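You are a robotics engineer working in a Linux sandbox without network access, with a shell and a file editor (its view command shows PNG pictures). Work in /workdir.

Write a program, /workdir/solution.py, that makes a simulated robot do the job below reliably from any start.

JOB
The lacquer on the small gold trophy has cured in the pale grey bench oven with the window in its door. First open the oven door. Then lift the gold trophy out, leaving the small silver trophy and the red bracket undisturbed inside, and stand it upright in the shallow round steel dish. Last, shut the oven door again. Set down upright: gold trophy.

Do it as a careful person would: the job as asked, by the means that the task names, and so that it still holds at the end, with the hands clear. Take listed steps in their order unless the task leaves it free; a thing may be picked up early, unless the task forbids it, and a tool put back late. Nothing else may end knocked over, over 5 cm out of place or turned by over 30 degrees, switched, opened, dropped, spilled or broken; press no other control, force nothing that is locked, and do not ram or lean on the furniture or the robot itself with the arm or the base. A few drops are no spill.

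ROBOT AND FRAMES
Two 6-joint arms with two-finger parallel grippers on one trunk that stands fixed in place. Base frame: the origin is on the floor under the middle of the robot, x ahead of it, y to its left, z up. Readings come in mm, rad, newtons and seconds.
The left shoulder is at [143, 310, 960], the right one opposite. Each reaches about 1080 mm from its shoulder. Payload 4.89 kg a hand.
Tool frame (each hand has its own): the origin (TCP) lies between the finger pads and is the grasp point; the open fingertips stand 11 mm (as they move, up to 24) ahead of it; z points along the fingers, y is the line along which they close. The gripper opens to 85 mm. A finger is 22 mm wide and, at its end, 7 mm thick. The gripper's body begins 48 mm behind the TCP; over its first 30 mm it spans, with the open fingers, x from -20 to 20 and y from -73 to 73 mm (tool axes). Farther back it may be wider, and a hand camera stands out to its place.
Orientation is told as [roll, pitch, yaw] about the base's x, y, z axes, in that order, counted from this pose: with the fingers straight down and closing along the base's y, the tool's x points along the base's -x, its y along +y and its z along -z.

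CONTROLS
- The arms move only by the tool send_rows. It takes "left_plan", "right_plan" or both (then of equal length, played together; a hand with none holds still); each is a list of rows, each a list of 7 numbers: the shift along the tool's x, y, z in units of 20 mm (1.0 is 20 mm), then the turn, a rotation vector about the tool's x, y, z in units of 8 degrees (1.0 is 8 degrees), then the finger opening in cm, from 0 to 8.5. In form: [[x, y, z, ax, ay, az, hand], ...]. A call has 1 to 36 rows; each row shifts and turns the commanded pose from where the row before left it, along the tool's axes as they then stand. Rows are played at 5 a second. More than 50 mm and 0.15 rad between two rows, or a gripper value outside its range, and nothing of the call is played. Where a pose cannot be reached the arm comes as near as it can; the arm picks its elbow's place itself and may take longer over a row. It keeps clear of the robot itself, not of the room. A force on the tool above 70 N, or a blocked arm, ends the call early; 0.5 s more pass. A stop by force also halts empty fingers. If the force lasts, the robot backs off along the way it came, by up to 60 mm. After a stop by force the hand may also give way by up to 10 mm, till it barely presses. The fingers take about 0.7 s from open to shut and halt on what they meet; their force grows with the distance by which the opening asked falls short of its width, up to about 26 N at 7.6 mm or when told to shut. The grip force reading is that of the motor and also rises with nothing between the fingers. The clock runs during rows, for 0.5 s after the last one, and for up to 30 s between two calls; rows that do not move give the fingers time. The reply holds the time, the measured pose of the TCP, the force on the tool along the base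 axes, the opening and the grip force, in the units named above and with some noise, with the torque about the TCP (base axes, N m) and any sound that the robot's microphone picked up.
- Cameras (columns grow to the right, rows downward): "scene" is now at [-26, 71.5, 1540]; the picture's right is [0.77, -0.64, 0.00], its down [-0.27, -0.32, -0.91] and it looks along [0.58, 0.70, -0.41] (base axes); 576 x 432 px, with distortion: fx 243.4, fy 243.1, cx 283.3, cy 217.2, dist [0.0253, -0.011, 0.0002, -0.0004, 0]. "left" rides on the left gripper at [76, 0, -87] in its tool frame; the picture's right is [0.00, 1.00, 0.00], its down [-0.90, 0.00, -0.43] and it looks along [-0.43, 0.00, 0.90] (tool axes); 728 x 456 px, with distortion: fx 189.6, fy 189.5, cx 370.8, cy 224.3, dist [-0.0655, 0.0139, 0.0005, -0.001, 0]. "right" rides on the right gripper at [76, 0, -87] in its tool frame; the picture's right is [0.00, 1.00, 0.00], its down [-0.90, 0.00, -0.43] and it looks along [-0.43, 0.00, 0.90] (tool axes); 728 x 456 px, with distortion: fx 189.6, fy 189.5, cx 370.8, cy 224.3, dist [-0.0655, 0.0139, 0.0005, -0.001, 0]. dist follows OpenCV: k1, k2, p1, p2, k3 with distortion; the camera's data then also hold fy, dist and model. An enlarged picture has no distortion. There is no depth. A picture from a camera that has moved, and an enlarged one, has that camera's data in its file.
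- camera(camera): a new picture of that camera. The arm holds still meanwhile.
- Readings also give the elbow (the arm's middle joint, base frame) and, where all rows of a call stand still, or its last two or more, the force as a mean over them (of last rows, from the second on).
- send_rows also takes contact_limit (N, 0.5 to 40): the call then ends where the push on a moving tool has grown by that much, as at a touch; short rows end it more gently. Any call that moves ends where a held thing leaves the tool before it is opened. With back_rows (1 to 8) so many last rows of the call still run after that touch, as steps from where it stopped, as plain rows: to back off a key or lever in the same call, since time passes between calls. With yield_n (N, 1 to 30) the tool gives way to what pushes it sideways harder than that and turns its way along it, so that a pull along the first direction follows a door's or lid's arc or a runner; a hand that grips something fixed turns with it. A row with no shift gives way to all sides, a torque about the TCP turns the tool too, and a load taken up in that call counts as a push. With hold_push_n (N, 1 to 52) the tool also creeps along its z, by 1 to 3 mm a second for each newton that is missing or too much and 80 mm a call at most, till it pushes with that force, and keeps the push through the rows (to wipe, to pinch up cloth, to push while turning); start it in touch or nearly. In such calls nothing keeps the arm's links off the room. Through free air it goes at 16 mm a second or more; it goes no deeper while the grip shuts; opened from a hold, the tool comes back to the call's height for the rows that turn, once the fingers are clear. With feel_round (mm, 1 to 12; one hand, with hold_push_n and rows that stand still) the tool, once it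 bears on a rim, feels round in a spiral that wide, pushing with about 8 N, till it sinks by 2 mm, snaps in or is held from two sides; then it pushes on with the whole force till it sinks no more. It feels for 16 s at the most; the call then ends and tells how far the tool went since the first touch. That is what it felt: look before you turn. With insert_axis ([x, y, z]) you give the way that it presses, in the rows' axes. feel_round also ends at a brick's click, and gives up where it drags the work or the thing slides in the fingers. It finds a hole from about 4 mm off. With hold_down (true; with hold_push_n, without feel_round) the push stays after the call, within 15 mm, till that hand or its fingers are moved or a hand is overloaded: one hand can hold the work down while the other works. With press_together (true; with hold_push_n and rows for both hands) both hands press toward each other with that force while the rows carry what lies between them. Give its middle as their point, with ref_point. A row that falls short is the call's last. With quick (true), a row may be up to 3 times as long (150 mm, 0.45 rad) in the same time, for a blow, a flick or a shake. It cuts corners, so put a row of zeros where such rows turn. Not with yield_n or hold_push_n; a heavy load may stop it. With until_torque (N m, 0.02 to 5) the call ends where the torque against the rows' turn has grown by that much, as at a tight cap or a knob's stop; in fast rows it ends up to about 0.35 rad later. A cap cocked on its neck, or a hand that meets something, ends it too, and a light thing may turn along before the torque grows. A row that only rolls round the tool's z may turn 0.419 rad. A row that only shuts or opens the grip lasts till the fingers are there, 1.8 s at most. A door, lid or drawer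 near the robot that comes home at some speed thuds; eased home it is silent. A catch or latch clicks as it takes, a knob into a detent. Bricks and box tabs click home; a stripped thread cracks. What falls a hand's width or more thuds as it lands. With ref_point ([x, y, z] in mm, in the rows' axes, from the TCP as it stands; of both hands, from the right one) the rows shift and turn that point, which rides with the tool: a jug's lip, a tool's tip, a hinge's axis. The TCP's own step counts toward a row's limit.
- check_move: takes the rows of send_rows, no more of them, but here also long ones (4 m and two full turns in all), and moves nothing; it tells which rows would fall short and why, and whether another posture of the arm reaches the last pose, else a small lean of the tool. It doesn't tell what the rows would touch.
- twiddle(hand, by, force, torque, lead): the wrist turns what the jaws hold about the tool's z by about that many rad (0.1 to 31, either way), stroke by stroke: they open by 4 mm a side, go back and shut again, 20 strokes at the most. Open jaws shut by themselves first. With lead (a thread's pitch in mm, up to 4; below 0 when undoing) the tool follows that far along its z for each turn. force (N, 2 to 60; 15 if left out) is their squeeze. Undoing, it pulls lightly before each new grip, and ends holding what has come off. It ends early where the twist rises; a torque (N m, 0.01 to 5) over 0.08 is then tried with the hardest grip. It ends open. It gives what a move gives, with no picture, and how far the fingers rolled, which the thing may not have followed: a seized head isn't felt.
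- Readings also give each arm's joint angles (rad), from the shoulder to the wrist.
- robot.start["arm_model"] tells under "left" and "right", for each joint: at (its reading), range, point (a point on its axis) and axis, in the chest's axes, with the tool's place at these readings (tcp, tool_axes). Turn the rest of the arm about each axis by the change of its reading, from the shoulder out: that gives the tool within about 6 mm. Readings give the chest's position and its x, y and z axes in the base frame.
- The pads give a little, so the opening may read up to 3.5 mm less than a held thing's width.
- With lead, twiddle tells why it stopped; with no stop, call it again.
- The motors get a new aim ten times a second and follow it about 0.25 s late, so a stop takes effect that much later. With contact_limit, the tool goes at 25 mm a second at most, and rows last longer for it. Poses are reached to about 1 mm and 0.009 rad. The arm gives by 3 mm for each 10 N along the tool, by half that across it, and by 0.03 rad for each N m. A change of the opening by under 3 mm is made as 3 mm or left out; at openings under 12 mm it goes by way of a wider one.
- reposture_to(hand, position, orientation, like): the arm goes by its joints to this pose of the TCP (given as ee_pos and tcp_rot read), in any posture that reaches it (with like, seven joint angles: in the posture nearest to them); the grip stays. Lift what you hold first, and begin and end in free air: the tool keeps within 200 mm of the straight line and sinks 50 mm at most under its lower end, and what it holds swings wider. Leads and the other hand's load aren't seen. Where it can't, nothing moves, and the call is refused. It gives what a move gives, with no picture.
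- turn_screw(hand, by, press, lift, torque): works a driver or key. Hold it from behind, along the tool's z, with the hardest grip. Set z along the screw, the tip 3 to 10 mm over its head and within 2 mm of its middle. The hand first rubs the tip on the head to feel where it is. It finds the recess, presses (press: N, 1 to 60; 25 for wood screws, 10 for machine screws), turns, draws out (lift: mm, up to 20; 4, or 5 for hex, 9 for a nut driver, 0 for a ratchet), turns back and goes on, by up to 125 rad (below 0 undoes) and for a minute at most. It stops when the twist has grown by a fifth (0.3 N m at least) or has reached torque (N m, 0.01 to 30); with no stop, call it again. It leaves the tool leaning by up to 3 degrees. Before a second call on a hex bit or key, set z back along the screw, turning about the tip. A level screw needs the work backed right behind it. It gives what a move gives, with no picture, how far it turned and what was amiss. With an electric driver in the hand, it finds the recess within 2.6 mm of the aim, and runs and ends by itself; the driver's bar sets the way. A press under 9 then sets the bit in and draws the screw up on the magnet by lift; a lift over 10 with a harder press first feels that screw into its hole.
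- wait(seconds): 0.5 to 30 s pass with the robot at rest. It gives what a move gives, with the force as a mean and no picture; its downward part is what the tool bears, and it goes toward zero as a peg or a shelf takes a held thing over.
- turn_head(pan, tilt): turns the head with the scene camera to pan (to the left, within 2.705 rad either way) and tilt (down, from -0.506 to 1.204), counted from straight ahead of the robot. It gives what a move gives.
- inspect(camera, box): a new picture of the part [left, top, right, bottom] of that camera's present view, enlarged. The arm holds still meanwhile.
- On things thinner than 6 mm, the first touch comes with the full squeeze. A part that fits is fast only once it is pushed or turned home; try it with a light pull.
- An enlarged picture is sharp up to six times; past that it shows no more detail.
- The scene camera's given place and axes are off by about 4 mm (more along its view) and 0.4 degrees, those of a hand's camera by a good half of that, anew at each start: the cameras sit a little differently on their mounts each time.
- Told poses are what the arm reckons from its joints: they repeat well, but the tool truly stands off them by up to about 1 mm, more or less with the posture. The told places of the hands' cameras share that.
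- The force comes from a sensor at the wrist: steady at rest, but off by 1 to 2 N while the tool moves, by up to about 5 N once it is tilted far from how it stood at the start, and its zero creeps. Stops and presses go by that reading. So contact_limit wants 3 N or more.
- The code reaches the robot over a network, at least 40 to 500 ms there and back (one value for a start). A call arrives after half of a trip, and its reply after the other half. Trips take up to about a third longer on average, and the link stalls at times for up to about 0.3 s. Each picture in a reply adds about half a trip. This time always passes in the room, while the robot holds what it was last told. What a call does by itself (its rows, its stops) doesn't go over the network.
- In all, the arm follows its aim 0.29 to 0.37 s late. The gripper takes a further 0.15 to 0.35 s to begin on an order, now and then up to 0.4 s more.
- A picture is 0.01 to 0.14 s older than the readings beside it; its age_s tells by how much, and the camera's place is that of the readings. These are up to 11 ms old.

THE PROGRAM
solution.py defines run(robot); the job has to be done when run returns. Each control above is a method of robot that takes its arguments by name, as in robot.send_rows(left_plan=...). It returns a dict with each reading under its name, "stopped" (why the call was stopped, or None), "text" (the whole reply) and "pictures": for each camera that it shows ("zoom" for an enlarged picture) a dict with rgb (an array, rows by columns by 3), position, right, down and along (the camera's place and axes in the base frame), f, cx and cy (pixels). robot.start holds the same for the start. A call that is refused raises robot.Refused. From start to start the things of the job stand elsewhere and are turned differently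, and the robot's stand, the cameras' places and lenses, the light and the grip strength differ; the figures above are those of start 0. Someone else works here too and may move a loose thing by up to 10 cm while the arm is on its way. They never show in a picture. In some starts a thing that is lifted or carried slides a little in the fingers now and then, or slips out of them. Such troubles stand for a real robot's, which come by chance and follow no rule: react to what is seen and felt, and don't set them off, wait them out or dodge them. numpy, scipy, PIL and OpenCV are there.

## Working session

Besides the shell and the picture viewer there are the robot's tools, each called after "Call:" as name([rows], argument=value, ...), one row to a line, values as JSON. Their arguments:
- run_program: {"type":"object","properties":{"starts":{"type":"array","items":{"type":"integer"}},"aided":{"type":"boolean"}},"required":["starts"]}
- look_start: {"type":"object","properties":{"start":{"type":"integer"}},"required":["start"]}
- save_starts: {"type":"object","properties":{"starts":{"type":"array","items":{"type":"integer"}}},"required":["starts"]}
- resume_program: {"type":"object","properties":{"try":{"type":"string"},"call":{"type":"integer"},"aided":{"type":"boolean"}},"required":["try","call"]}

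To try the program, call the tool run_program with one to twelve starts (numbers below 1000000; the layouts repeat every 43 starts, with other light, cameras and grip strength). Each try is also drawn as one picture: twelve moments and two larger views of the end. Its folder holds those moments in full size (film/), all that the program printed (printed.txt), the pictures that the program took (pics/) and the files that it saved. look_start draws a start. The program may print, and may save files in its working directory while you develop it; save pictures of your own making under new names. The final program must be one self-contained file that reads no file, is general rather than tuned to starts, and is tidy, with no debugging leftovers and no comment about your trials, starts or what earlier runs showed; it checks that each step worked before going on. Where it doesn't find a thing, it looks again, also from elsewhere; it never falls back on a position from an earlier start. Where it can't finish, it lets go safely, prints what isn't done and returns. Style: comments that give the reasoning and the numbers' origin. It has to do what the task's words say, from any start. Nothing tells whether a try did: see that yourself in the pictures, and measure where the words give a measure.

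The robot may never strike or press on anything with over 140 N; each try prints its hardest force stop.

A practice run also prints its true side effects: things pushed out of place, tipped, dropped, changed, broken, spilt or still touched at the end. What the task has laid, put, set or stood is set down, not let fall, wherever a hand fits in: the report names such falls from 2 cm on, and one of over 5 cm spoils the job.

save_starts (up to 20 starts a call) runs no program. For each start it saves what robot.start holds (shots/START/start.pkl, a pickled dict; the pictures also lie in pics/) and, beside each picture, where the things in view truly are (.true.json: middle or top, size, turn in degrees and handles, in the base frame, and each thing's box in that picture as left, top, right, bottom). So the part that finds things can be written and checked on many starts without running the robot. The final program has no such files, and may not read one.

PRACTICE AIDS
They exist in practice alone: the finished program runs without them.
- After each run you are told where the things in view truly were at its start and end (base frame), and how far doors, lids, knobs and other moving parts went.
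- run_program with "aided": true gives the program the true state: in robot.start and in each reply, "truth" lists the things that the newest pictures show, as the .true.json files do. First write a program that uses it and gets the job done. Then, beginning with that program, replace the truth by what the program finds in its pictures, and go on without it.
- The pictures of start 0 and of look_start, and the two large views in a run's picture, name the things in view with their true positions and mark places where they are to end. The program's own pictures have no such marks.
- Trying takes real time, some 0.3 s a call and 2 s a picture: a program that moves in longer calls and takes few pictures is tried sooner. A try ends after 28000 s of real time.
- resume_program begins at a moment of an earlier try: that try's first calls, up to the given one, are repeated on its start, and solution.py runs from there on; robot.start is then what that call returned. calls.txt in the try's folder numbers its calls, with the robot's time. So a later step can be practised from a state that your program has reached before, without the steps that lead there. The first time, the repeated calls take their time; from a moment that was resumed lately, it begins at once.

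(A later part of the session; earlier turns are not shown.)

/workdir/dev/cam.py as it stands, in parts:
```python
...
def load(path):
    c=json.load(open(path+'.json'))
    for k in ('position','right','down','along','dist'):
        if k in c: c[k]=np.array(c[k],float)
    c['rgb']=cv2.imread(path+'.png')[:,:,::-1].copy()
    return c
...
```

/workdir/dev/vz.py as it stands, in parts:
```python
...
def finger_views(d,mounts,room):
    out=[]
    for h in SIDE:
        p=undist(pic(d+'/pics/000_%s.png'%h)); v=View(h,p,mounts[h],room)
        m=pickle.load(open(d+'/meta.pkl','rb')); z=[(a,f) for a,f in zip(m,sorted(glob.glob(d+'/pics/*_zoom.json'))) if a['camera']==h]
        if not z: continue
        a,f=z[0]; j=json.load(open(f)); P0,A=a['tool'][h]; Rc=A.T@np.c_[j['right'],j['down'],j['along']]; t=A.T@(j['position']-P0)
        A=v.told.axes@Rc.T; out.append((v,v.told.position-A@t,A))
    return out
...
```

Call:
run_program(starts=[108,109,110,111,112,113,114,115,116,117,118])

```text
start 108: the program ran to its end; ended at 556 s after 221 calls; force stops 0; side effects: none; picture: runs/058_start108/film.png
truly, at the start (base frame, mm): curing oven door middle [815.0, -21.0, 1074.0], turned to 0.0 degrees (shut 0.0, open 110.0); trophy middle [1046.0, 4.0, 1048.0], turned 143.0 degrees; steel parts dish middle [740.0, -293.0, 913.0], turned 65.0 degrees; trophy middle [978.0, -128.0, 1048.0], turned 36.0 degrees; powdered bracket middle [949.0, 25.0, 1018.0], turned 160.0 degrees; curing oven heat dial middle [818.0, -275.0, 1100.0], turned to 0.0 degrees (shut 0.0, open 90.0)
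truly, at the end (base frame, mm): curing oven door middle [815.0, -21.0, 1074.0], turned to 0.0 degrees (shut 0.0, open 110.0); trophy middle [740.0, -292.0, 956.0], turned 63.0 degrees; steel parts dish middle [740.0, -293.0, 913.0], turned 65.0 degrees; trophy middle [978.0, -128.0, 1048.0], turned 36.0 degrees; powdered bracket middle [949.0, 25.0, 1018.0], turned 160.0 degrees
truly, parts that move: curing oven door turns from 0 (shut) to 110 (open) degrees: 0 at the start, 0 to 109.4 on the way, 0 at the end; curing oven heat dial turns from 0 (shut) to 90 (open) degrees: 0 at the start, 0 to 0 on the way, 0 at the end; curing oven start button slides from 0 (shut) to 5 (open) mm: -0 at the start, -0 to -0 on the way, -0 at the end; curing oven stop button slides from 0 (shut) to 5 (open) mm: -0 at the start, -0 to -0 on the way, -0 at the end; curing oven fan turns from 0 (shut) to 360 (open) degrees: 0 at the start, 0 to 0 on the way, 0 at the end; wing nuts drawer slides from 0 (shut) to 115 (open) mm: -0 at the start, -0 to -0 on the way, -0 at the end; axle nuts drawer slides from 0 (shut) to 115 (open) mm: 0 at the start, 0 to 0 on the way, 0 at the end; dome nuts drawer slides from 0 (shut) to 115 (open) mm: 0 at the start, 0 to 0 on the way, 0 at the end
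Looking again: the gold trophy slipped out of the fingers.
Looking again: the gold trophy slipped out of the fingers.
Done: the gold trophy stands in the dish and the oven is shut.

start 109: the program ran to its end; ended at 238 s after 79 calls; force stops 0; side effects: none; picture: runs/058_start109/film.png
truly, at the start (base frame, mm): curing oven door middle [765.0, 29.0, 1074.0], turned to 0.0 degrees (shut 0.0, open 110.0); trophy middle [974.0, 56.0, 1048.0], turned 113.0 degrees; steel parts dish middle [843.0, -438.0, 913.0], turned 4.0 degrees; trophy middle [914.0, -33.0, 1048.0], turned 98.0 degrees; powdered bracket middle [959.0, 131.0, 1018.0], turned -158.0 degrees; curing oven heat dial middle [768.0, -225.0, 1100.0], turned to 0.0 degrees (shut 0.0, open 90.0); curing oven stop button middle [771.0, -250.0, 960.0], slid to -0.0 (shut 0.0, open 5.0); curing oven start button middle [771.0, -200.0, 960.0], slid to -0.0 (shut 0.0, open 5.0)
truly, at the end (base frame, mm): curing oven door middle [765.0, 29.0, 1074.0], turned to 0.0 degrees (shut 0.0, open 110.0); trophy middle [843.0, -438.0, 956.0], turned 89.0 degrees; steel parts dish middle [843.0, -438.0, 913.0], turned 4.0 degrees; trophy middle [914.0, -33.0, 1048.0], turned 98.0 degrees; powdered bracket middle [959.0, 131.0, 1018.0], turned -158.0 degrees; curing oven heat dial middle [768.0, -225.0, 1100.0], turned to 0.0 degrees (shut 0.0, open 90.0)
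truly, parts that move: curing oven door turns from 0 (shut) to 110 (open) degrees: 0 at the start, 0 to 108.4 on the way, 0 at the end; curing oven heat dial turns from 0 (shut) to 90 (open) degrees: 0 at the start, 0 to 0 on the way, 0 at the end; curing oven stop button slides from 0 (shut) to 5 (open) mm: -0 at the start, -0 to -0 on the way, -0 at the end; curing oven start button slides from 0 (shut) to 5 (open) mm: -0 at the start, -0 to -0 on the way, -0 at the end; curing oven fan turns from 0 (shut) to 360 (open) degrees: 0 at the start, 0 to 0 on the way, 0 at the end; wing nuts drawer slides from 0 (shut) to 115 (open) mm: 0 at the start, 0 to 0 on the way, 0 at the end; axle nuts drawer slides from 0 (shut) to 115 (open) mm: 0 at the start, 0 to 0 on the way, 0 at the end; dome nuts drawer slides from 0 (shut) to 115 (open) mm: 0 at the start, 0 to 0 on the way, 0 at the end
Done: the gold trophy stands in the dish and the oven is shut.

start 110: the program ran to its end; ended at 481 s after 162 calls; force stops 0; side effects: none; picture: runs/058_start110/film.png
truly, at the start (base frame, mm): curing oven door middle [815.0, 30.0, 1074.0], turned to 0.0 degrees (shut 0.0, open 110.0); trophy middle [1032.0, -6.0, 1048.0], turned 96.0 degrees; steel parts dish middle [799.0, -379.0, 913.0], turned -82.0 degrees; trophy middle [1037.0, -81.0, 1048.0], turned 165.0 degrees; powdered bracket middle [926.0, -56.0, 1018.0], turned 89.0 degrees; curing oven heat dial middle [818.0, -225.0, 1100.0], turned to 0.0 degrees (shut 0.0, open 90.0); curing oven stop button middle [821.0, -250.0, 960.0], slid to -0.0 (shut 0.0, open 5.0)
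truly, at the end (base frame, mm): curing oven door middle [815.0, 30.0, 1074.0], turned to -0.0 degrees (shut 0.0, open 110.0); trophy middle [797.0, -378.0, 956.0], turned 42.0 degrees; steel parts dish middle [799.0, -379.0, 913.0], turned -82.0 degrees; trophy middle [1037.0, -81.0, 1048.0], turned 165.0 degrees; powdered bracket middle [926.0, -56.0, 1018.0], turned 89.0 degrees
truly, parts that move: curing oven door turns from 0 (shut) to 110 (open) degrees: 0 at the start, 0 to 108.8 on the way, -0 at the end; curing oven heat dial turns from 0 (shut) to 90 (open) degrees: 0 at the start, 0 to 0 on the way, 0 at the end; curing oven stop button slides from 0 (shut) to 5 (open) mm: -0 at the start, -0 to -0 on the way, -0 at the end; curing oven start button slides from 0 (shut) to 5 (open) mm: -0 at the start, -0 to -0 on the way, -0 at the end; curing oven fan turns from 0 (shut) to 360 (open) degrees: 0 at the start, 0 to 0 on the way, 0 at the end; wing nuts drawer slides from 0 (shut) to 115 (open) mm: -0 at the start, -0 to -0 on the way, -0 at the end; axle nuts drawer slides from 0 (shut) to 115 (open) mm: 0 at the start, 0 to 0 on the way, 0 at the end; dome nuts drawer slides from 0 (shut) to 115 (open) mm: 0 at the start, 0 to 0 on the way, 0 at the end
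Done: the gold trophy stands in the dish and the oven is shut.

start 111: the program ran to its end; ended at 496 s after 137 calls; force stops 0; side effects: none; picture: runs/058_start111/film.png
truly, at the start (base frame, mm): curing oven door middle [815.0, 30.0, 1074.0], turned to 0.0 degrees (shut 0.0, open 110.0); trophy middle [1010.0, -34.0, 1048.0], turned 156.0 degrees; steel parts dish middle [713.0, -200.0, 913.0], turned 82.0 degrees; trophy middle [914.0, -18.0, 1048.0], turned 169.0 degrees; powdered bracket middle [921.0, 73.0, 1018.0], turned 158.0 degrees; curing oven heat dial middle [818.0, -225.0, 1100.0], turned to 0.0 degrees (shut 0.0, open 90.0)
truly, at the end (base frame, mm): curing oven door middle [815.0, 30.0, 1074.0], turned to -0.0 degrees (shut 0.0, open 110.0); trophy middle [744.0, -204.0, 956.0], turned 147.0 degrees; steel parts dish middle [744.0, -204.0, 913.0], turned 82.0 degrees; trophy middle [914.0, -18.0, 1048.0], turned 169.0 degrees; powdered bracket middle [921.0, 73.0, 1018.0], turned 158.0 degrees
truly, parts that move: curing oven door turns from 0 (shut) to 110 (open) degrees: 0 at the start, 0 to 109.3 on the way, -0 at the end; curing oven heat dial turns from 0 (shut) to 90 (open) degrees: 0 at the start, 0 to 0 on the way, 0 at the end; curing oven start button slides from 0 (shut) to 5 (open) mm: -0 at the start, -0 to -0 on the way, -0 at the end; curing oven stop button slides from 0 (shut) to 5 (open) mm: -0 at the start, -0 to -0 on the way, -0 at the end; paint shaker start button slides from 0 (shut) to 5 (open) mm: -0 at the start, -0 to -0 on the way, -0 at the end; curing oven fan turns from 0 (shut) to 360 (open) degrees: 0 at the start, 0 to 0 on the way, 0 at the end; wing nuts drawer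 slides from 0 (shut) to 115 (open) mm: 0 at the start, 0 to 0 on the way, 0 at the end; dome nuts drawer slides from 0 (shut) to 115 (open) mm: 0 at the start, 0 to 0 on the way, 0 at the end
NOT DONE: putting the dish back, because the dish could not be pushed back to where it stood.

start 112: the program ran to its end; ended at 252 s after 70 calls; force stops 0; side effects: none; picture: runs/058_start112/film.png
truly, at the start (base frame, mm): curing oven door middle [951.0, -60.0, 1074.0], turned to 0.0 degrees (shut 0.0, open 110.0); trophy middle [1143.0, -80.0, 1048.0], turned -45.0 degrees; steel parts dish middle [719.0, -411.0, 913.0], turned 105.0 degrees; curing oven heat dial middle [773.0, -243.0, 1100.0], turned to 0.0 degrees (shut 0.0, open 90.0); curing oven stop button middle [757.0, -262.0, 960.0], slid to -0.0 (shut 0.0, open 5.0); curing oven start button middle [793.0, -227.0, 960.0], slid to -0.0 (shut 0.0, open 5.0)
truly, at the end (base frame, mm): curing oven door middle [951.0, -60.0, 1074.0], turned to 0.0 degrees (shut 0.0, open 110.0); trophy middle [1143.0, -80.0, 1048.0], turned -45.0 degrees; steel parts dish middle [719.0, -411.0, 913.0], turned 105.0 degrees; curing oven heat dial middle [773.0, -243.0, 1100.0], turned to 0.0 degrees (shut 0.0, open 90.0)
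truly, parts that move: curing oven door turns from 0 (shut) to 110 (open) degrees: 0 at the start, 0 to 102.1 on the way, 0 at the end; curing oven heat dial turns from 0 (shut) to 90 (open) degrees: 0 at the start, 0 to 0 on the way, 0 at the end; curing oven stop button slides from 0 (shut) to 5 (open) mm: -0 at the start, -0 to -0 on the way, -0 at the end; curing oven start button slides from 0 (shut) to 5 (open) mm: -0 at the start, -0 to -0 on the way, -0 at the end; curing oven fan turns from 0 (shut) to 360 (open) degrees: 0 at the start, 0 to 0 on the way, 0 at the end
Looking again: no hand can reach the gold trophy without disturbing something.
NOT DONE: standing the gold trophy in the dish, because no hand can reach the gold trophy without disturbing something.

start 113: the program ran to its end; ended at 237 s after 80 calls; force stops 0; side effects: none; picture: runs/058_start113/film.png
truly, at the start (base frame, mm): curing oven door middle [815.0, -21.0, 1074.0], turned to 0.0 degrees (shut 0.0, open 110.0); trophy middle [871.0, 79.0, 1048.0], turned 31.0 degrees; steel parts dish middle [725.0, -563.0, 913.0], turned 143.0 degrees; trophy middle [1019.0, -74.0, 1048.0], turned -122.0 degrees; powdered bracket middle [930.0, -84.0, 1018.0], turned -67.0 degrees
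truly, at the end (base frame, mm): curing oven door middle [815.0, -21.0, 1074.0], turned to 0.0 degrees (shut 0.0, open 110.0); trophy middle [723.0, -559.0, 956.0], turned 3.0 degrees; steel parts dish middle [725.0, -563.0, 913.0], turned 143.0 degrees; trophy middle [1019.0, -74.0, 1048.0], turned -122.0 degrees; powdered bracket middle [930.0, -84.0, 1018.0], turned -67.0 degrees
truly, parts that move: curing oven door turns from 0 (shut) to 110 (open) degrees: 0 at the start, 0 to 108.8 on the way, 0 at the end; curing oven heat dial turns from 0 (shut) to 90 (open) degrees: 0 at the start, 0 to 0 on the way, 0 at the end; curing oven start button slides from 0 (shut) to 5 (open) mm: -0 at the start, -0 to -0 on the way, -0 at the end; curing oven stop button slides from 0 (shut) to 5 (open) mm: -0 at the start, -0 to -0 on the way, -0 at the end; curing oven fan turns from 0 (shut) to 360 (open) degrees: 0 at the start, 0 to 0 on the way, 0 at the end; paint shaker start button slides from 0 (shut) to 5 (open) mm: -0 at the start, -0 to -0 on the way, -0 at the end; paint shaker stop button slides from 0 (shut) to 5 (open) mm: -0 at the start, -0 to -0 on the way, -0 at the end; shaker cradle slides from -15 (shut) to 15 (open) mm: -0 at the start, -0 to -0 on the way, -0 at the end
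Done: the gold trophy stands in the dish and the oven is shut.

start 114: the program ran to its end; ended at 267 s after 81 calls; force stops 0; side effects: none; picture: runs/058_start114/film.png
truly, at the start (base frame, mm): curing oven door middle [765.0, -21.0, 1074.0], turned to 0.0 degrees (shut 0.0, open 110.0); trophy middle [982.0, 36.0, 1048.0], turned -172.0 degrees; steel parts dish middle [642.0, -254.0, 913.0], turned 80.0 degrees; trophy middle [888.0, 16.0, 1048.0], turned -165.0 degrees; powdered bracket middle [965.0, -59.0, 1018.0], turned 179.0 degrees; curing oven heat dial middle [768.0, -275.0, 1100.0], turned to 0.0 degrees (shut 0.0, open 90.0); curing oven start button middle [771.0, -250.0, 960.0], slid to -0.0 (shut 0.0, open 5.0); curing oven stop button middle [771.0, -300.0, 960.0], slid to -0.0 (shut 0.0, open 5.0)
truly, at the end (base frame, mm): curing oven door middle [765.0, -21.0, 1074.0], turned to -0.0 degrees (shut 0.0, open 110.0); trophy middle [639.0, -256.0, 956.0], turned -164.0 degrees; steel parts dish middle [642.0, -254.0, 913.0], turned 80.0 degrees; trophy middle [888.0, 16.0, 1048.0], turned -165.0 degrees; powdered bracket middle [965.0, -59.0, 1018.0], turned 179.0 degrees; curing oven heat dial middle [768.0, -275.0, 1100.0], turned to 0.0 degrees (shut 0.0, open 90.0)
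truly, parts that move: curing oven door turns from 0 (shut) to 110 (open) degrees: 0 at the start, 0 to 108.9 on the way, -0 at the end; curing oven heat dial turns from 0 (shut) to 90 (open) degrees: 0 at the start, 0 to 0 on the way, 0 at the end; curing oven start button slides from 0 (shut) to 5 (open) mm: -0 at the start, -0 to -0 on the way, -0 at the end; curing oven stop button slides from 0 (shut) to 5 (open) mm: -0 at the start, -0 to -0 on the way, -0 at the end; curing oven fan turns from 0 (shut) to 360 (open) degrees: 0 at the start, 0 to 0 on the way, 0 at the end; wing nuts drawer slides from 0 (shut) to 115 (open) mm: 0 at the start, 0 to 0 on the way, 0 at the end; axle nuts drawer slides from 0 (shut) to 115 (open) mm: 0 at the start, 0 to 0 on the way, 0 at the end; dome nuts drawer slides from 0 (shut) to 115 (open) mm: 0 at the start, 0 to 0 on the way, 0 at the end
Done: the gold trophy stands in the dish and the oven is shut.

start 115: the program ran to its end; ended at 392 s after 144 calls; force stops 0; side effects: none; picture: runs/058_start115/film.png
truly, at the start (base frame, mm): curing oven door middle [815.0, 30.0, 1074.0], turned to 0.0 degrees (shut 0.0, open 110.0); trophy middle [991.0, 114.0, 1048.0], turned 12.0 degrees; steel parts dish middle [730.0, -410.0, 913.0], turned 148.0 degrees; trophy middle [974.0, -45.0, 1048.0], turned 175.0 degrees; powdered bracket middle [892.0, 103.0, 1018.0], turned 175.0 degrees; curing oven heat dial middle [818.0, -225.0, 1100.0], turned to 0.0 degrees (shut 0.0, open 90.0)
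truly, at the end (base frame, mm): curing oven door middle [815.0, 30.0, 1074.0], turned to 0.0 degrees (shut 0.0, open 110.0); trophy middle [728.0, -405.0, 956.0], turned -73.0 degrees; steel parts dish middle [730.0, -410.0, 913.0], turned 148.0 degrees; trophy middle [974.0, -45.0, 1048.0], turned 175.0 degrees; powdered bracket middle [892.0, 103.0, 1018.0], turned 175.0 degrees
truly, parts that move: curing oven door turns from 0 (shut) to 110 (open) degrees: 0 at the start, 0 to 109.5 on the way, 0 at the end; curing oven heat dial turns from 0 (shut) to 90 (open) degrees: 0 at the start, 0 to 0 on the way, 0 at the end; curing oven start button slides from 0 (shut) to 5 (open) mm: -0 at the start, -0 to -0 on the way, -0 at the end; curing oven stop button slides from 0 (shut) to 5 (open) mm: -0 at the start, -0 to -0 on the way, -0 at the end; curing oven fan turns from 0 (shut) to 360 (open) degrees: 0 at the start, 0 to 0 on the way, 0 at the end; wing nuts drawer slides from 0 (shut) to 115 (open) mm: -0 at the start, -0 to -0 on the way, -0 at the end; axle nuts drawer slides from 0 (shut) to 115 (open) mm: 0 at the start, 0 to 0 on the way, 0 at the end; dome nuts drawer slides from 0 (shut) to 115 (open) mm: 0 at the start, 0 to 0 on the way, 0 at the end
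Done: the gold trophy stands in the dish and the oven is shut.

start 116: the program ran to its end; ended at 321 s after 101 calls; force stops 0; side effects: none; picture: runs/058_start116/film.png
truly, at the start (base frame, mm): curing oven door middle [815.0, 80.0, 1074.0], turned to 0.0 degrees (shut 0.0, open 110.0); trophy middle [1014.0, 28.0, 1048.0], turned 141.0 degrees; steel parts dish middle [710.0, -345.0, 913.0], turned 163.0 degrees; trophy middle [895.0, 57.0, 1048.0], turned -155.0 degrees; powdered bracket middle [1052.0, 168.0, 1018.0], turned 113.0 degrees; curing oven heat dial middle [818.0, -175.0, 1100.0], turned to 0.0 degrees (shut 0.0, open 90.0)
truly, at the end (base frame, mm): curing oven door middle [815.0, 80.0, 1074.0], turned to 0.0 degrees (shut 0.0, open 110.0); trophy middle [709.0, -343.0, 956.0], turned 107.0 degrees; steel parts dish middle [710.0, -345.0, 913.0], turned 163.0 degrees; trophy middle [895.0, 57.0, 1048.0], turned -155.0 degrees; powdered bracket middle [1052.0, 168.0, 1018.0], turned 113.0 degrees
truly, parts that move: curing oven door turns from 0 (shut) to 110 (open) degrees: 0 at the start, 0 to 109.4 on the way, 0 at the end; curing oven heat dial turns from 0 (shut) to 90 (open) degrees: 0 at the start, 0 to 0 on the way, 0 at the end; curing oven start button slides from 0 (shut) to 5 (open) mm: -0 at the start, -0 to -0 on the way, -0 at the end; curing oven stop button slides from 0 (shut) to 5 (open) mm: -0 at the start, -0 to -0 on the way, -0 at the end; curing oven fan turns from 0 (shut) to 360 (open) degrees: 0 at the start, 0 to 0 on the way, 0 at the end; wing nuts drawer slides from 0 (shut) to 115 (open) mm: -0 at the start, -0 to -0 on the way, -0 at the end; dome nuts drawer slides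 from 0 (shut) to 115 (open) mm: 0 at the start, 0 to 0 on the way, 0 at the end; axle nuts drawer slides from 0 (shut) to 115 (open) mm: 0 at the start, 0 to 0 on the way, 0 at the end
Looking again: the gold trophy is no longer where it was.
Done: the gold trophy stands in the dish and the oven is shut.

start 117: the program ran to its end; ended at 238 s after 80 calls; force stops 0; side effects: none; picture: runs/058_start117/film.png
truly, at the start (base frame, mm): curing oven door middle [815.0, 80.0, 1074.0], turned to 0.0 degrees (shut 0.0, open 110.0); trophy middle [883.0, 162.0, 1048.0], turned -75.0 degrees; steel parts dish middle [793.0, -478.0, 913.0], turned -36.0 degrees; trophy middle [1012.0, 16.0, 1048.0], turned 46.0 degrees; powdered bracket middle [1009.0, 171.0, 1018.0], turned -70.0 degrees
truly, at the end (base frame, mm): curing oven door middle [815.0, 80.0, 1074.0], turned to -0.0 degrees (shut 0.0, open 110.0); trophy middle [793.0, -478.0, 956.0], turned -105.0 degrees; steel parts dish middle [793.0, -478.0, 913.0], turned -36.0 degrees; trophy middle [1012.0, 16.0, 1048.0], turned 46.0 degrees; powdered bracket middle [1009.0, 171.0, 1018.0], turned -70.0 degrees
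truly, parts that move: curing oven door turns from 0 (shut) to 110 (open) degrees: 0 at the start, 0 to 109.3 on the way, -0 at the end; curing oven heat dial turns from 0 (shut) to 90 (open) degrees: 0 at the start, 0 to 0 on the way, 0 at the end; curing oven start button slides from 0 (shut) to 5 (open) mm: -0 at the start, -0 to -0 on the way, -0 at the end; curing oven stop button slides from 0 (shut) to 5 (open) mm: -0 at the start, -0 to -0 on the way, -0 at the end; curing oven fan turns from 0 (shut) to 360 (open) degrees: 0 at the start, 0 to 0 on the way, 0 at the end; paint shaker start button slides from 0 (shut) to 5 (open) mm: -0 at the start, -0 to -0 on the way, -0 at the end; paint shaker stop button slides from 0 (shut) to 5 (open) mm: -0 at the start, -0 to -0 on the way, -0 at the end; shaker cradle slides from -15 (shut) to 15 (open) mm: -0 at the start, -0 to -0 on the way, -0 at the end
Done: the gold trophy stands in the dish and the oven is shut.

start 118: the program ran to its end; ended at 268 s after 83 calls; force stops 0; side effects: none; picture: runs/058_start118/film.png
truly, at the start (base frame, mm): curing oven door middle [765.0, 30.0, 1074.0], turned to 0.0 degrees (shut 0.0, open 110.0); trophy middle [839.0, 129.0, 1048.0], turned 151.0 degrees; steel parts dish middle [703.0, -468.0, 913.0], turned 101.0 degrees; trophy middle [831.0, 55.0, 1048.0], turned 9.0 degrees; powdered bracket middle [894.0, -7.0, 1018.0], turned -7.0 degrees; curing oven heat dial middle [768.0, -225.0, 1100.0], turned to 0.0 degrees (shut 0.0, open 90.0); curing oven start button middle [771.0, -200.0, 960.0], slid to -0.0 (shut 0.0, open 5.0); curing oven stop button middle [771.0, -250.0, 960.0], slid to -0.0 (shut 0.0, open 5.0)
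truly, at the end (base frame, mm): curing oven door middle [765.0, 30.0, 1074.0], turned to -0.0 degrees (shut 0.0, open 110.0); trophy middle [701.0, -468.0, 956.0], turned 105.0 degrees; steel parts dish middle [703.0, -468.0, 913.0], turned 101.0 degrees; trophy middle [831.0, 55.0, 1048.0], turned 9.0 degrees; powdered bracket middle [894.0, -7.0, 1018.0], turned -7.0 degrees; curing oven heat dial middle [768.0, -225.0, 1100.0], turned to 0.0 degrees (shut 0.0, open 90.0)
truly, parts that move: curing oven door turns from 0 (shut) to 110 (open) degrees: 0 at the start, 0 to 108.7 on the way, -0 at the end; curing oven heat dial turns from 0 (shut) to 90 (open) degrees: 0 at the start, 0 to 0 on the way, 0 at the end; curing oven start button slides from 0 (shut) to 5 (open) mm: -0 at the start, -0 to -0 on the way, -0 at the end; curing oven stop button slides from 0 (shut) to 5 (open) mm: -0 at the start, -0 to -0 on the way, -0 at the end; curing oven fan turns from 0 (shut) to 360 (open) degrees: 0 at the start, 0 to 0 on the way, 0 at the end; paint shaker start button slides from 0 (shut) to 5 (open) mm: -0 at the start, -0 to -0 on the way, -0 at the end; paint shaker stop button slides from 0 (shut) to 5 (open) mm: -0 at the start, -0 to -0 on the way, -0 at the end; shaker clamp arm turns from 0 (shut) to 100 (open) degrees: -0 at the start, -0 to -0 on the way, -0 at the end
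Done: the gold trophy stands in the dish and the oven is shut.
```

```bash
cd /workdir; cat runs/058_start111/calls.txt | awk '{printf "%s:%s:%s ", $1,$2,substr($4,1,4)}'; echo; ls runs/058_start111/pics/*zoom.png | xargs -n1 basename | tr '\n' ' '; ls runs/058_start111; cat runs/058_start111/pics/$(ls runs/058_start111/pics | grep zoom.json | head -1)
```

```text
1:3.9:send 2:5.2:repo 3:9.7:send 4:10.9:repo 5:11.3:insp 6:12.0:insp 7:12.7:insp 8:14.0:insp 9:19.4:send 10:19.8:insp 11:27.4:send 12:27.8:insp 13:32.0:send 14:33.9:turn 15:34.3:came 16:35.0:insp 17:39.9:send 18:46.9:send 19:47.3:insp 20:50.7:send 21:53.4:send 22:55.1:send 23:63.4:send 24:63.9:insp 25:68.2:send 26:76.6:send 27:77.0:insp 28:79.6:send 29:82.1:send 30:105.6:send 31:108.7:send 32:110.8:send 33:120.2:send 34:122.0:turn 35:122.5:came 36:123.1:insp 37:128.3:send 38:128.7:insp 39:129.4:insp 40:137.8:send 41:138.2:insp 42:138.9:insp 43:143.0:send 44:147.2:send 45:147.6:insp 46:148.2:insp 47:156.3:send 48:156.7:insp 49:157.4:insp 50:162.4:send 51:162.9:insp 52:171.0:turn 53:171.5:came 54:172.2:insp 55:204.7:send 56:211.0:send 57:211.4:insp 58:212.2:insp 59:218.0:send 60:218.4:insp 61:228.4:send 62:228.8:insp 63:239.1:send 64:241.8:send 65:244.0:send 66:246.9:send 67:248.6:send 68:276.2:send 69:281.8:send 70:286.7:send 71:287.1:insp 72:287.8:insp 73:291.2:send 74:291.7:insp 75:292.3:insp 76:294.3:wait 77:298.6:send 78:300.3:send 79:301.8:wait 80:303.9:send 81:306.7:send 82:307.1:insp 83:312.9:send 84:314.3:repo 85:314.7:insp 86:319.4:send 87:329.1:send 88:329.5:insp 89:331.8:send 90:356.1:send 91:358.1:send 92:360.8:send 93:363.3:send 94:372.6:send 95:374.5:turn 96:374.9:came 97:375.6:insp 98:380.4:send 99:387.3:send 100:387.7:insp 101:391.1:send 102:395.4:send 103:397.1:send 104:400.4:send 105:400.8:insp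 106:407.0:send 107:407.5:insp 108:412.4:send 109:419.1:send 110:419.5:insp 111:422.9:send 112:425.0:send 113:426.8:send 114:430.2:send 115:430.6:insp 116:436.7:send 117:437.2:insp 118:441.6:send 119:448.2:send 120:448.6:insp 121:452.0:send 122:454.1:send 123:455.7:send 124:459.0:send 125:459.4:insp 126:465.7:send 127:466.1:insp 128:470.8:send 129:477.3:send 130:477.7:insp 131:481.1:send 132:483.2:send 133:484.9:send 134:488.1:send 135:488.5:insp 136:494.8:send 137:495.3:insp 
007_zoom.png 008_zoom.png 009_zoom.png 010_zoom.png 013_zoom.png 016_zoom.png 021_zoom.png 026_zoom.png 033_zoom.png 037_zoom.png 049_zoom.png 051_zoom.png 052_zoom.png 056_zoom.png 057_zoom.png 061_zoom.png 062_zoom.png 065_zoom.png 066_zoom.png 068_zoom.png 072_zoom.png 076_zoom.png 077_zoom.png 080_zoom.png 082_zoom.png 093_zoom.png 094_zoom.png 097_zoom.png 098_zoom.png 106_zoom.png 109_zoom.png 113_zoom.png 123_zoom.png 126_zoom.png 132_zoom.png 134_zoom.png 138_zoom.png 143_zoom.png 145_zoom.png 149_zoom.png 154_zoom.png 157_zoom.png 160_zoom.png 165_zoom.png 168_zoom.png calls.txt
film
film.png
pics
printed.txt
solution.py
{"position": [338.5, 274.3, 1333.5], "right": [0.0073, 0.9995, 0.0328], "down": [-0.049, -0.0324, 0.9983], "along": [0.9988, -0.0089, 0.0487], "f": 331.4, "cx": 362.7, "cy": 43.5, "age_s": 0.034}
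```

View /workdir/runs/058_start111/film.png

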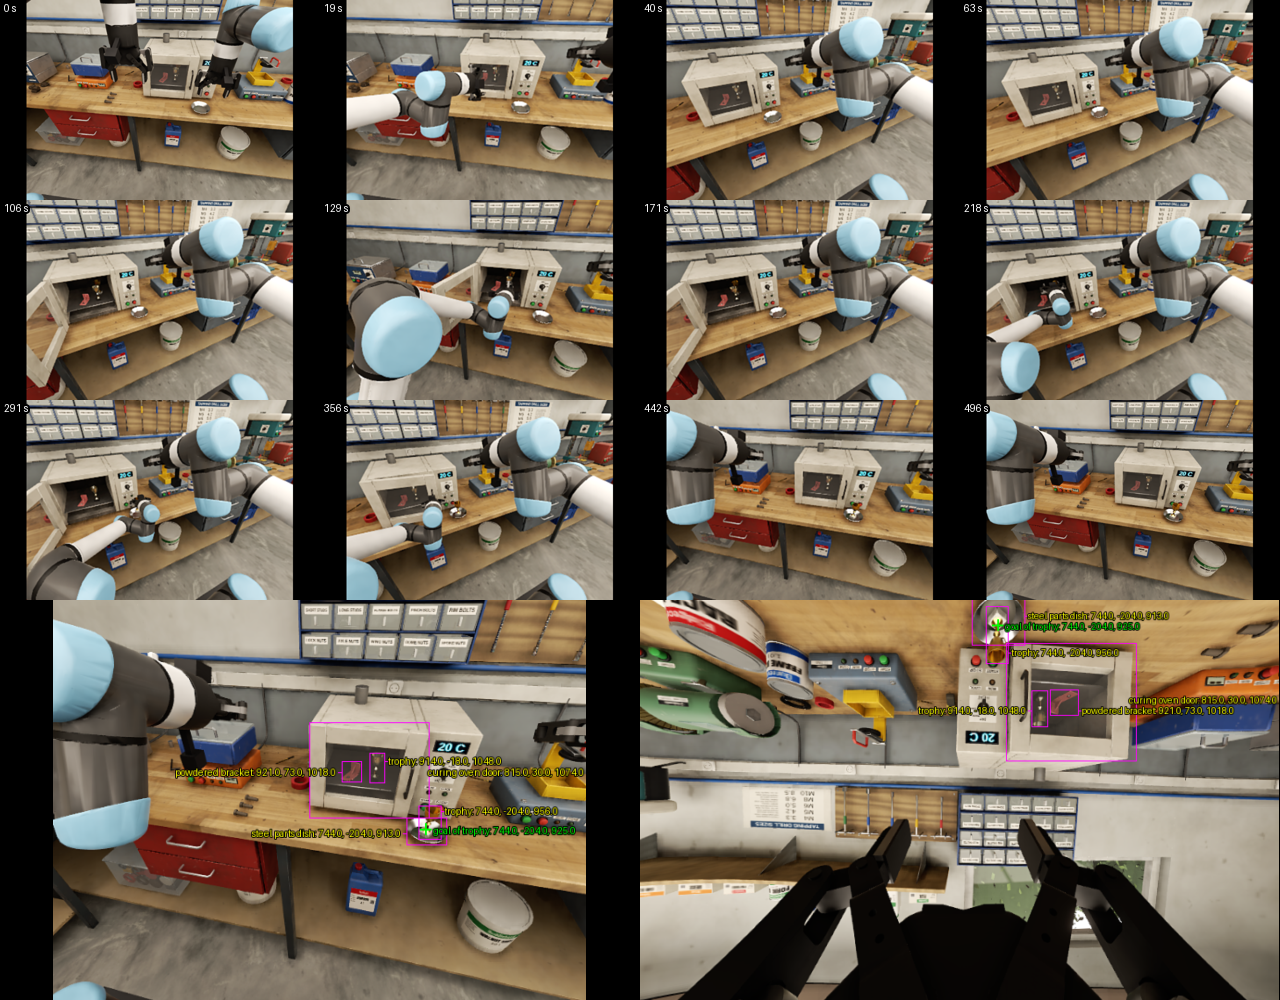

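```bash
cd /workdir/dev; cat > w1.py <<'EOF'
import json,sys,numpy as np,cv2
d='/workdir/runs/'+sys.argv[1]+'/pics/'; ims=[]
cx,cy,z=map(float,sys.argv[2].split(','))
marks=[tuple(map(float,m.split(','))) for m in sys.argv[3].split(';')]
for n in sys.argv[4:]:
    j=json.load(open(d+n+'_zoom.json')); im=cv2.imread(d+n+'_zoom.png')
    u,v=np.meshgrid(np.arange(300),np.arange(300)); P=np.dstack([cx+150-v,cy+150-u,np.full(u.shape,z)])-j['position']
    a=P@j['along']; o=cv2.remap(im,np.float32(j['cx']+j['f']*(P@j['right'])/a),np.float32(j['cy']+j['f']*(P@j['down'])/a),cv2.INTER_LINEAR)
    for (x,y),c in zip(marks,[(0,200,0),(0,0,255)]): cv2.circle(o,(int(cy+150-y),int(cx+150-x)),62,c,1)
    cv2.putText(o,n,(5,20),0,.6,(255,0,0),2); ims.append(o)
while len(ims)%5: ims.append(ims[0]*0)
cv2.imwrite('v.png',np.vstack([np.hstack(ims[k:k+5]) for k in range(0,len(ims),5)]))
EOF
python3 w1.py 058_start111 725,-215,927 "713,-200;744,-204" 016 021 026 033 072 094 098 106 109 113 126 132 134 138 168
```

```text
(no output)
```

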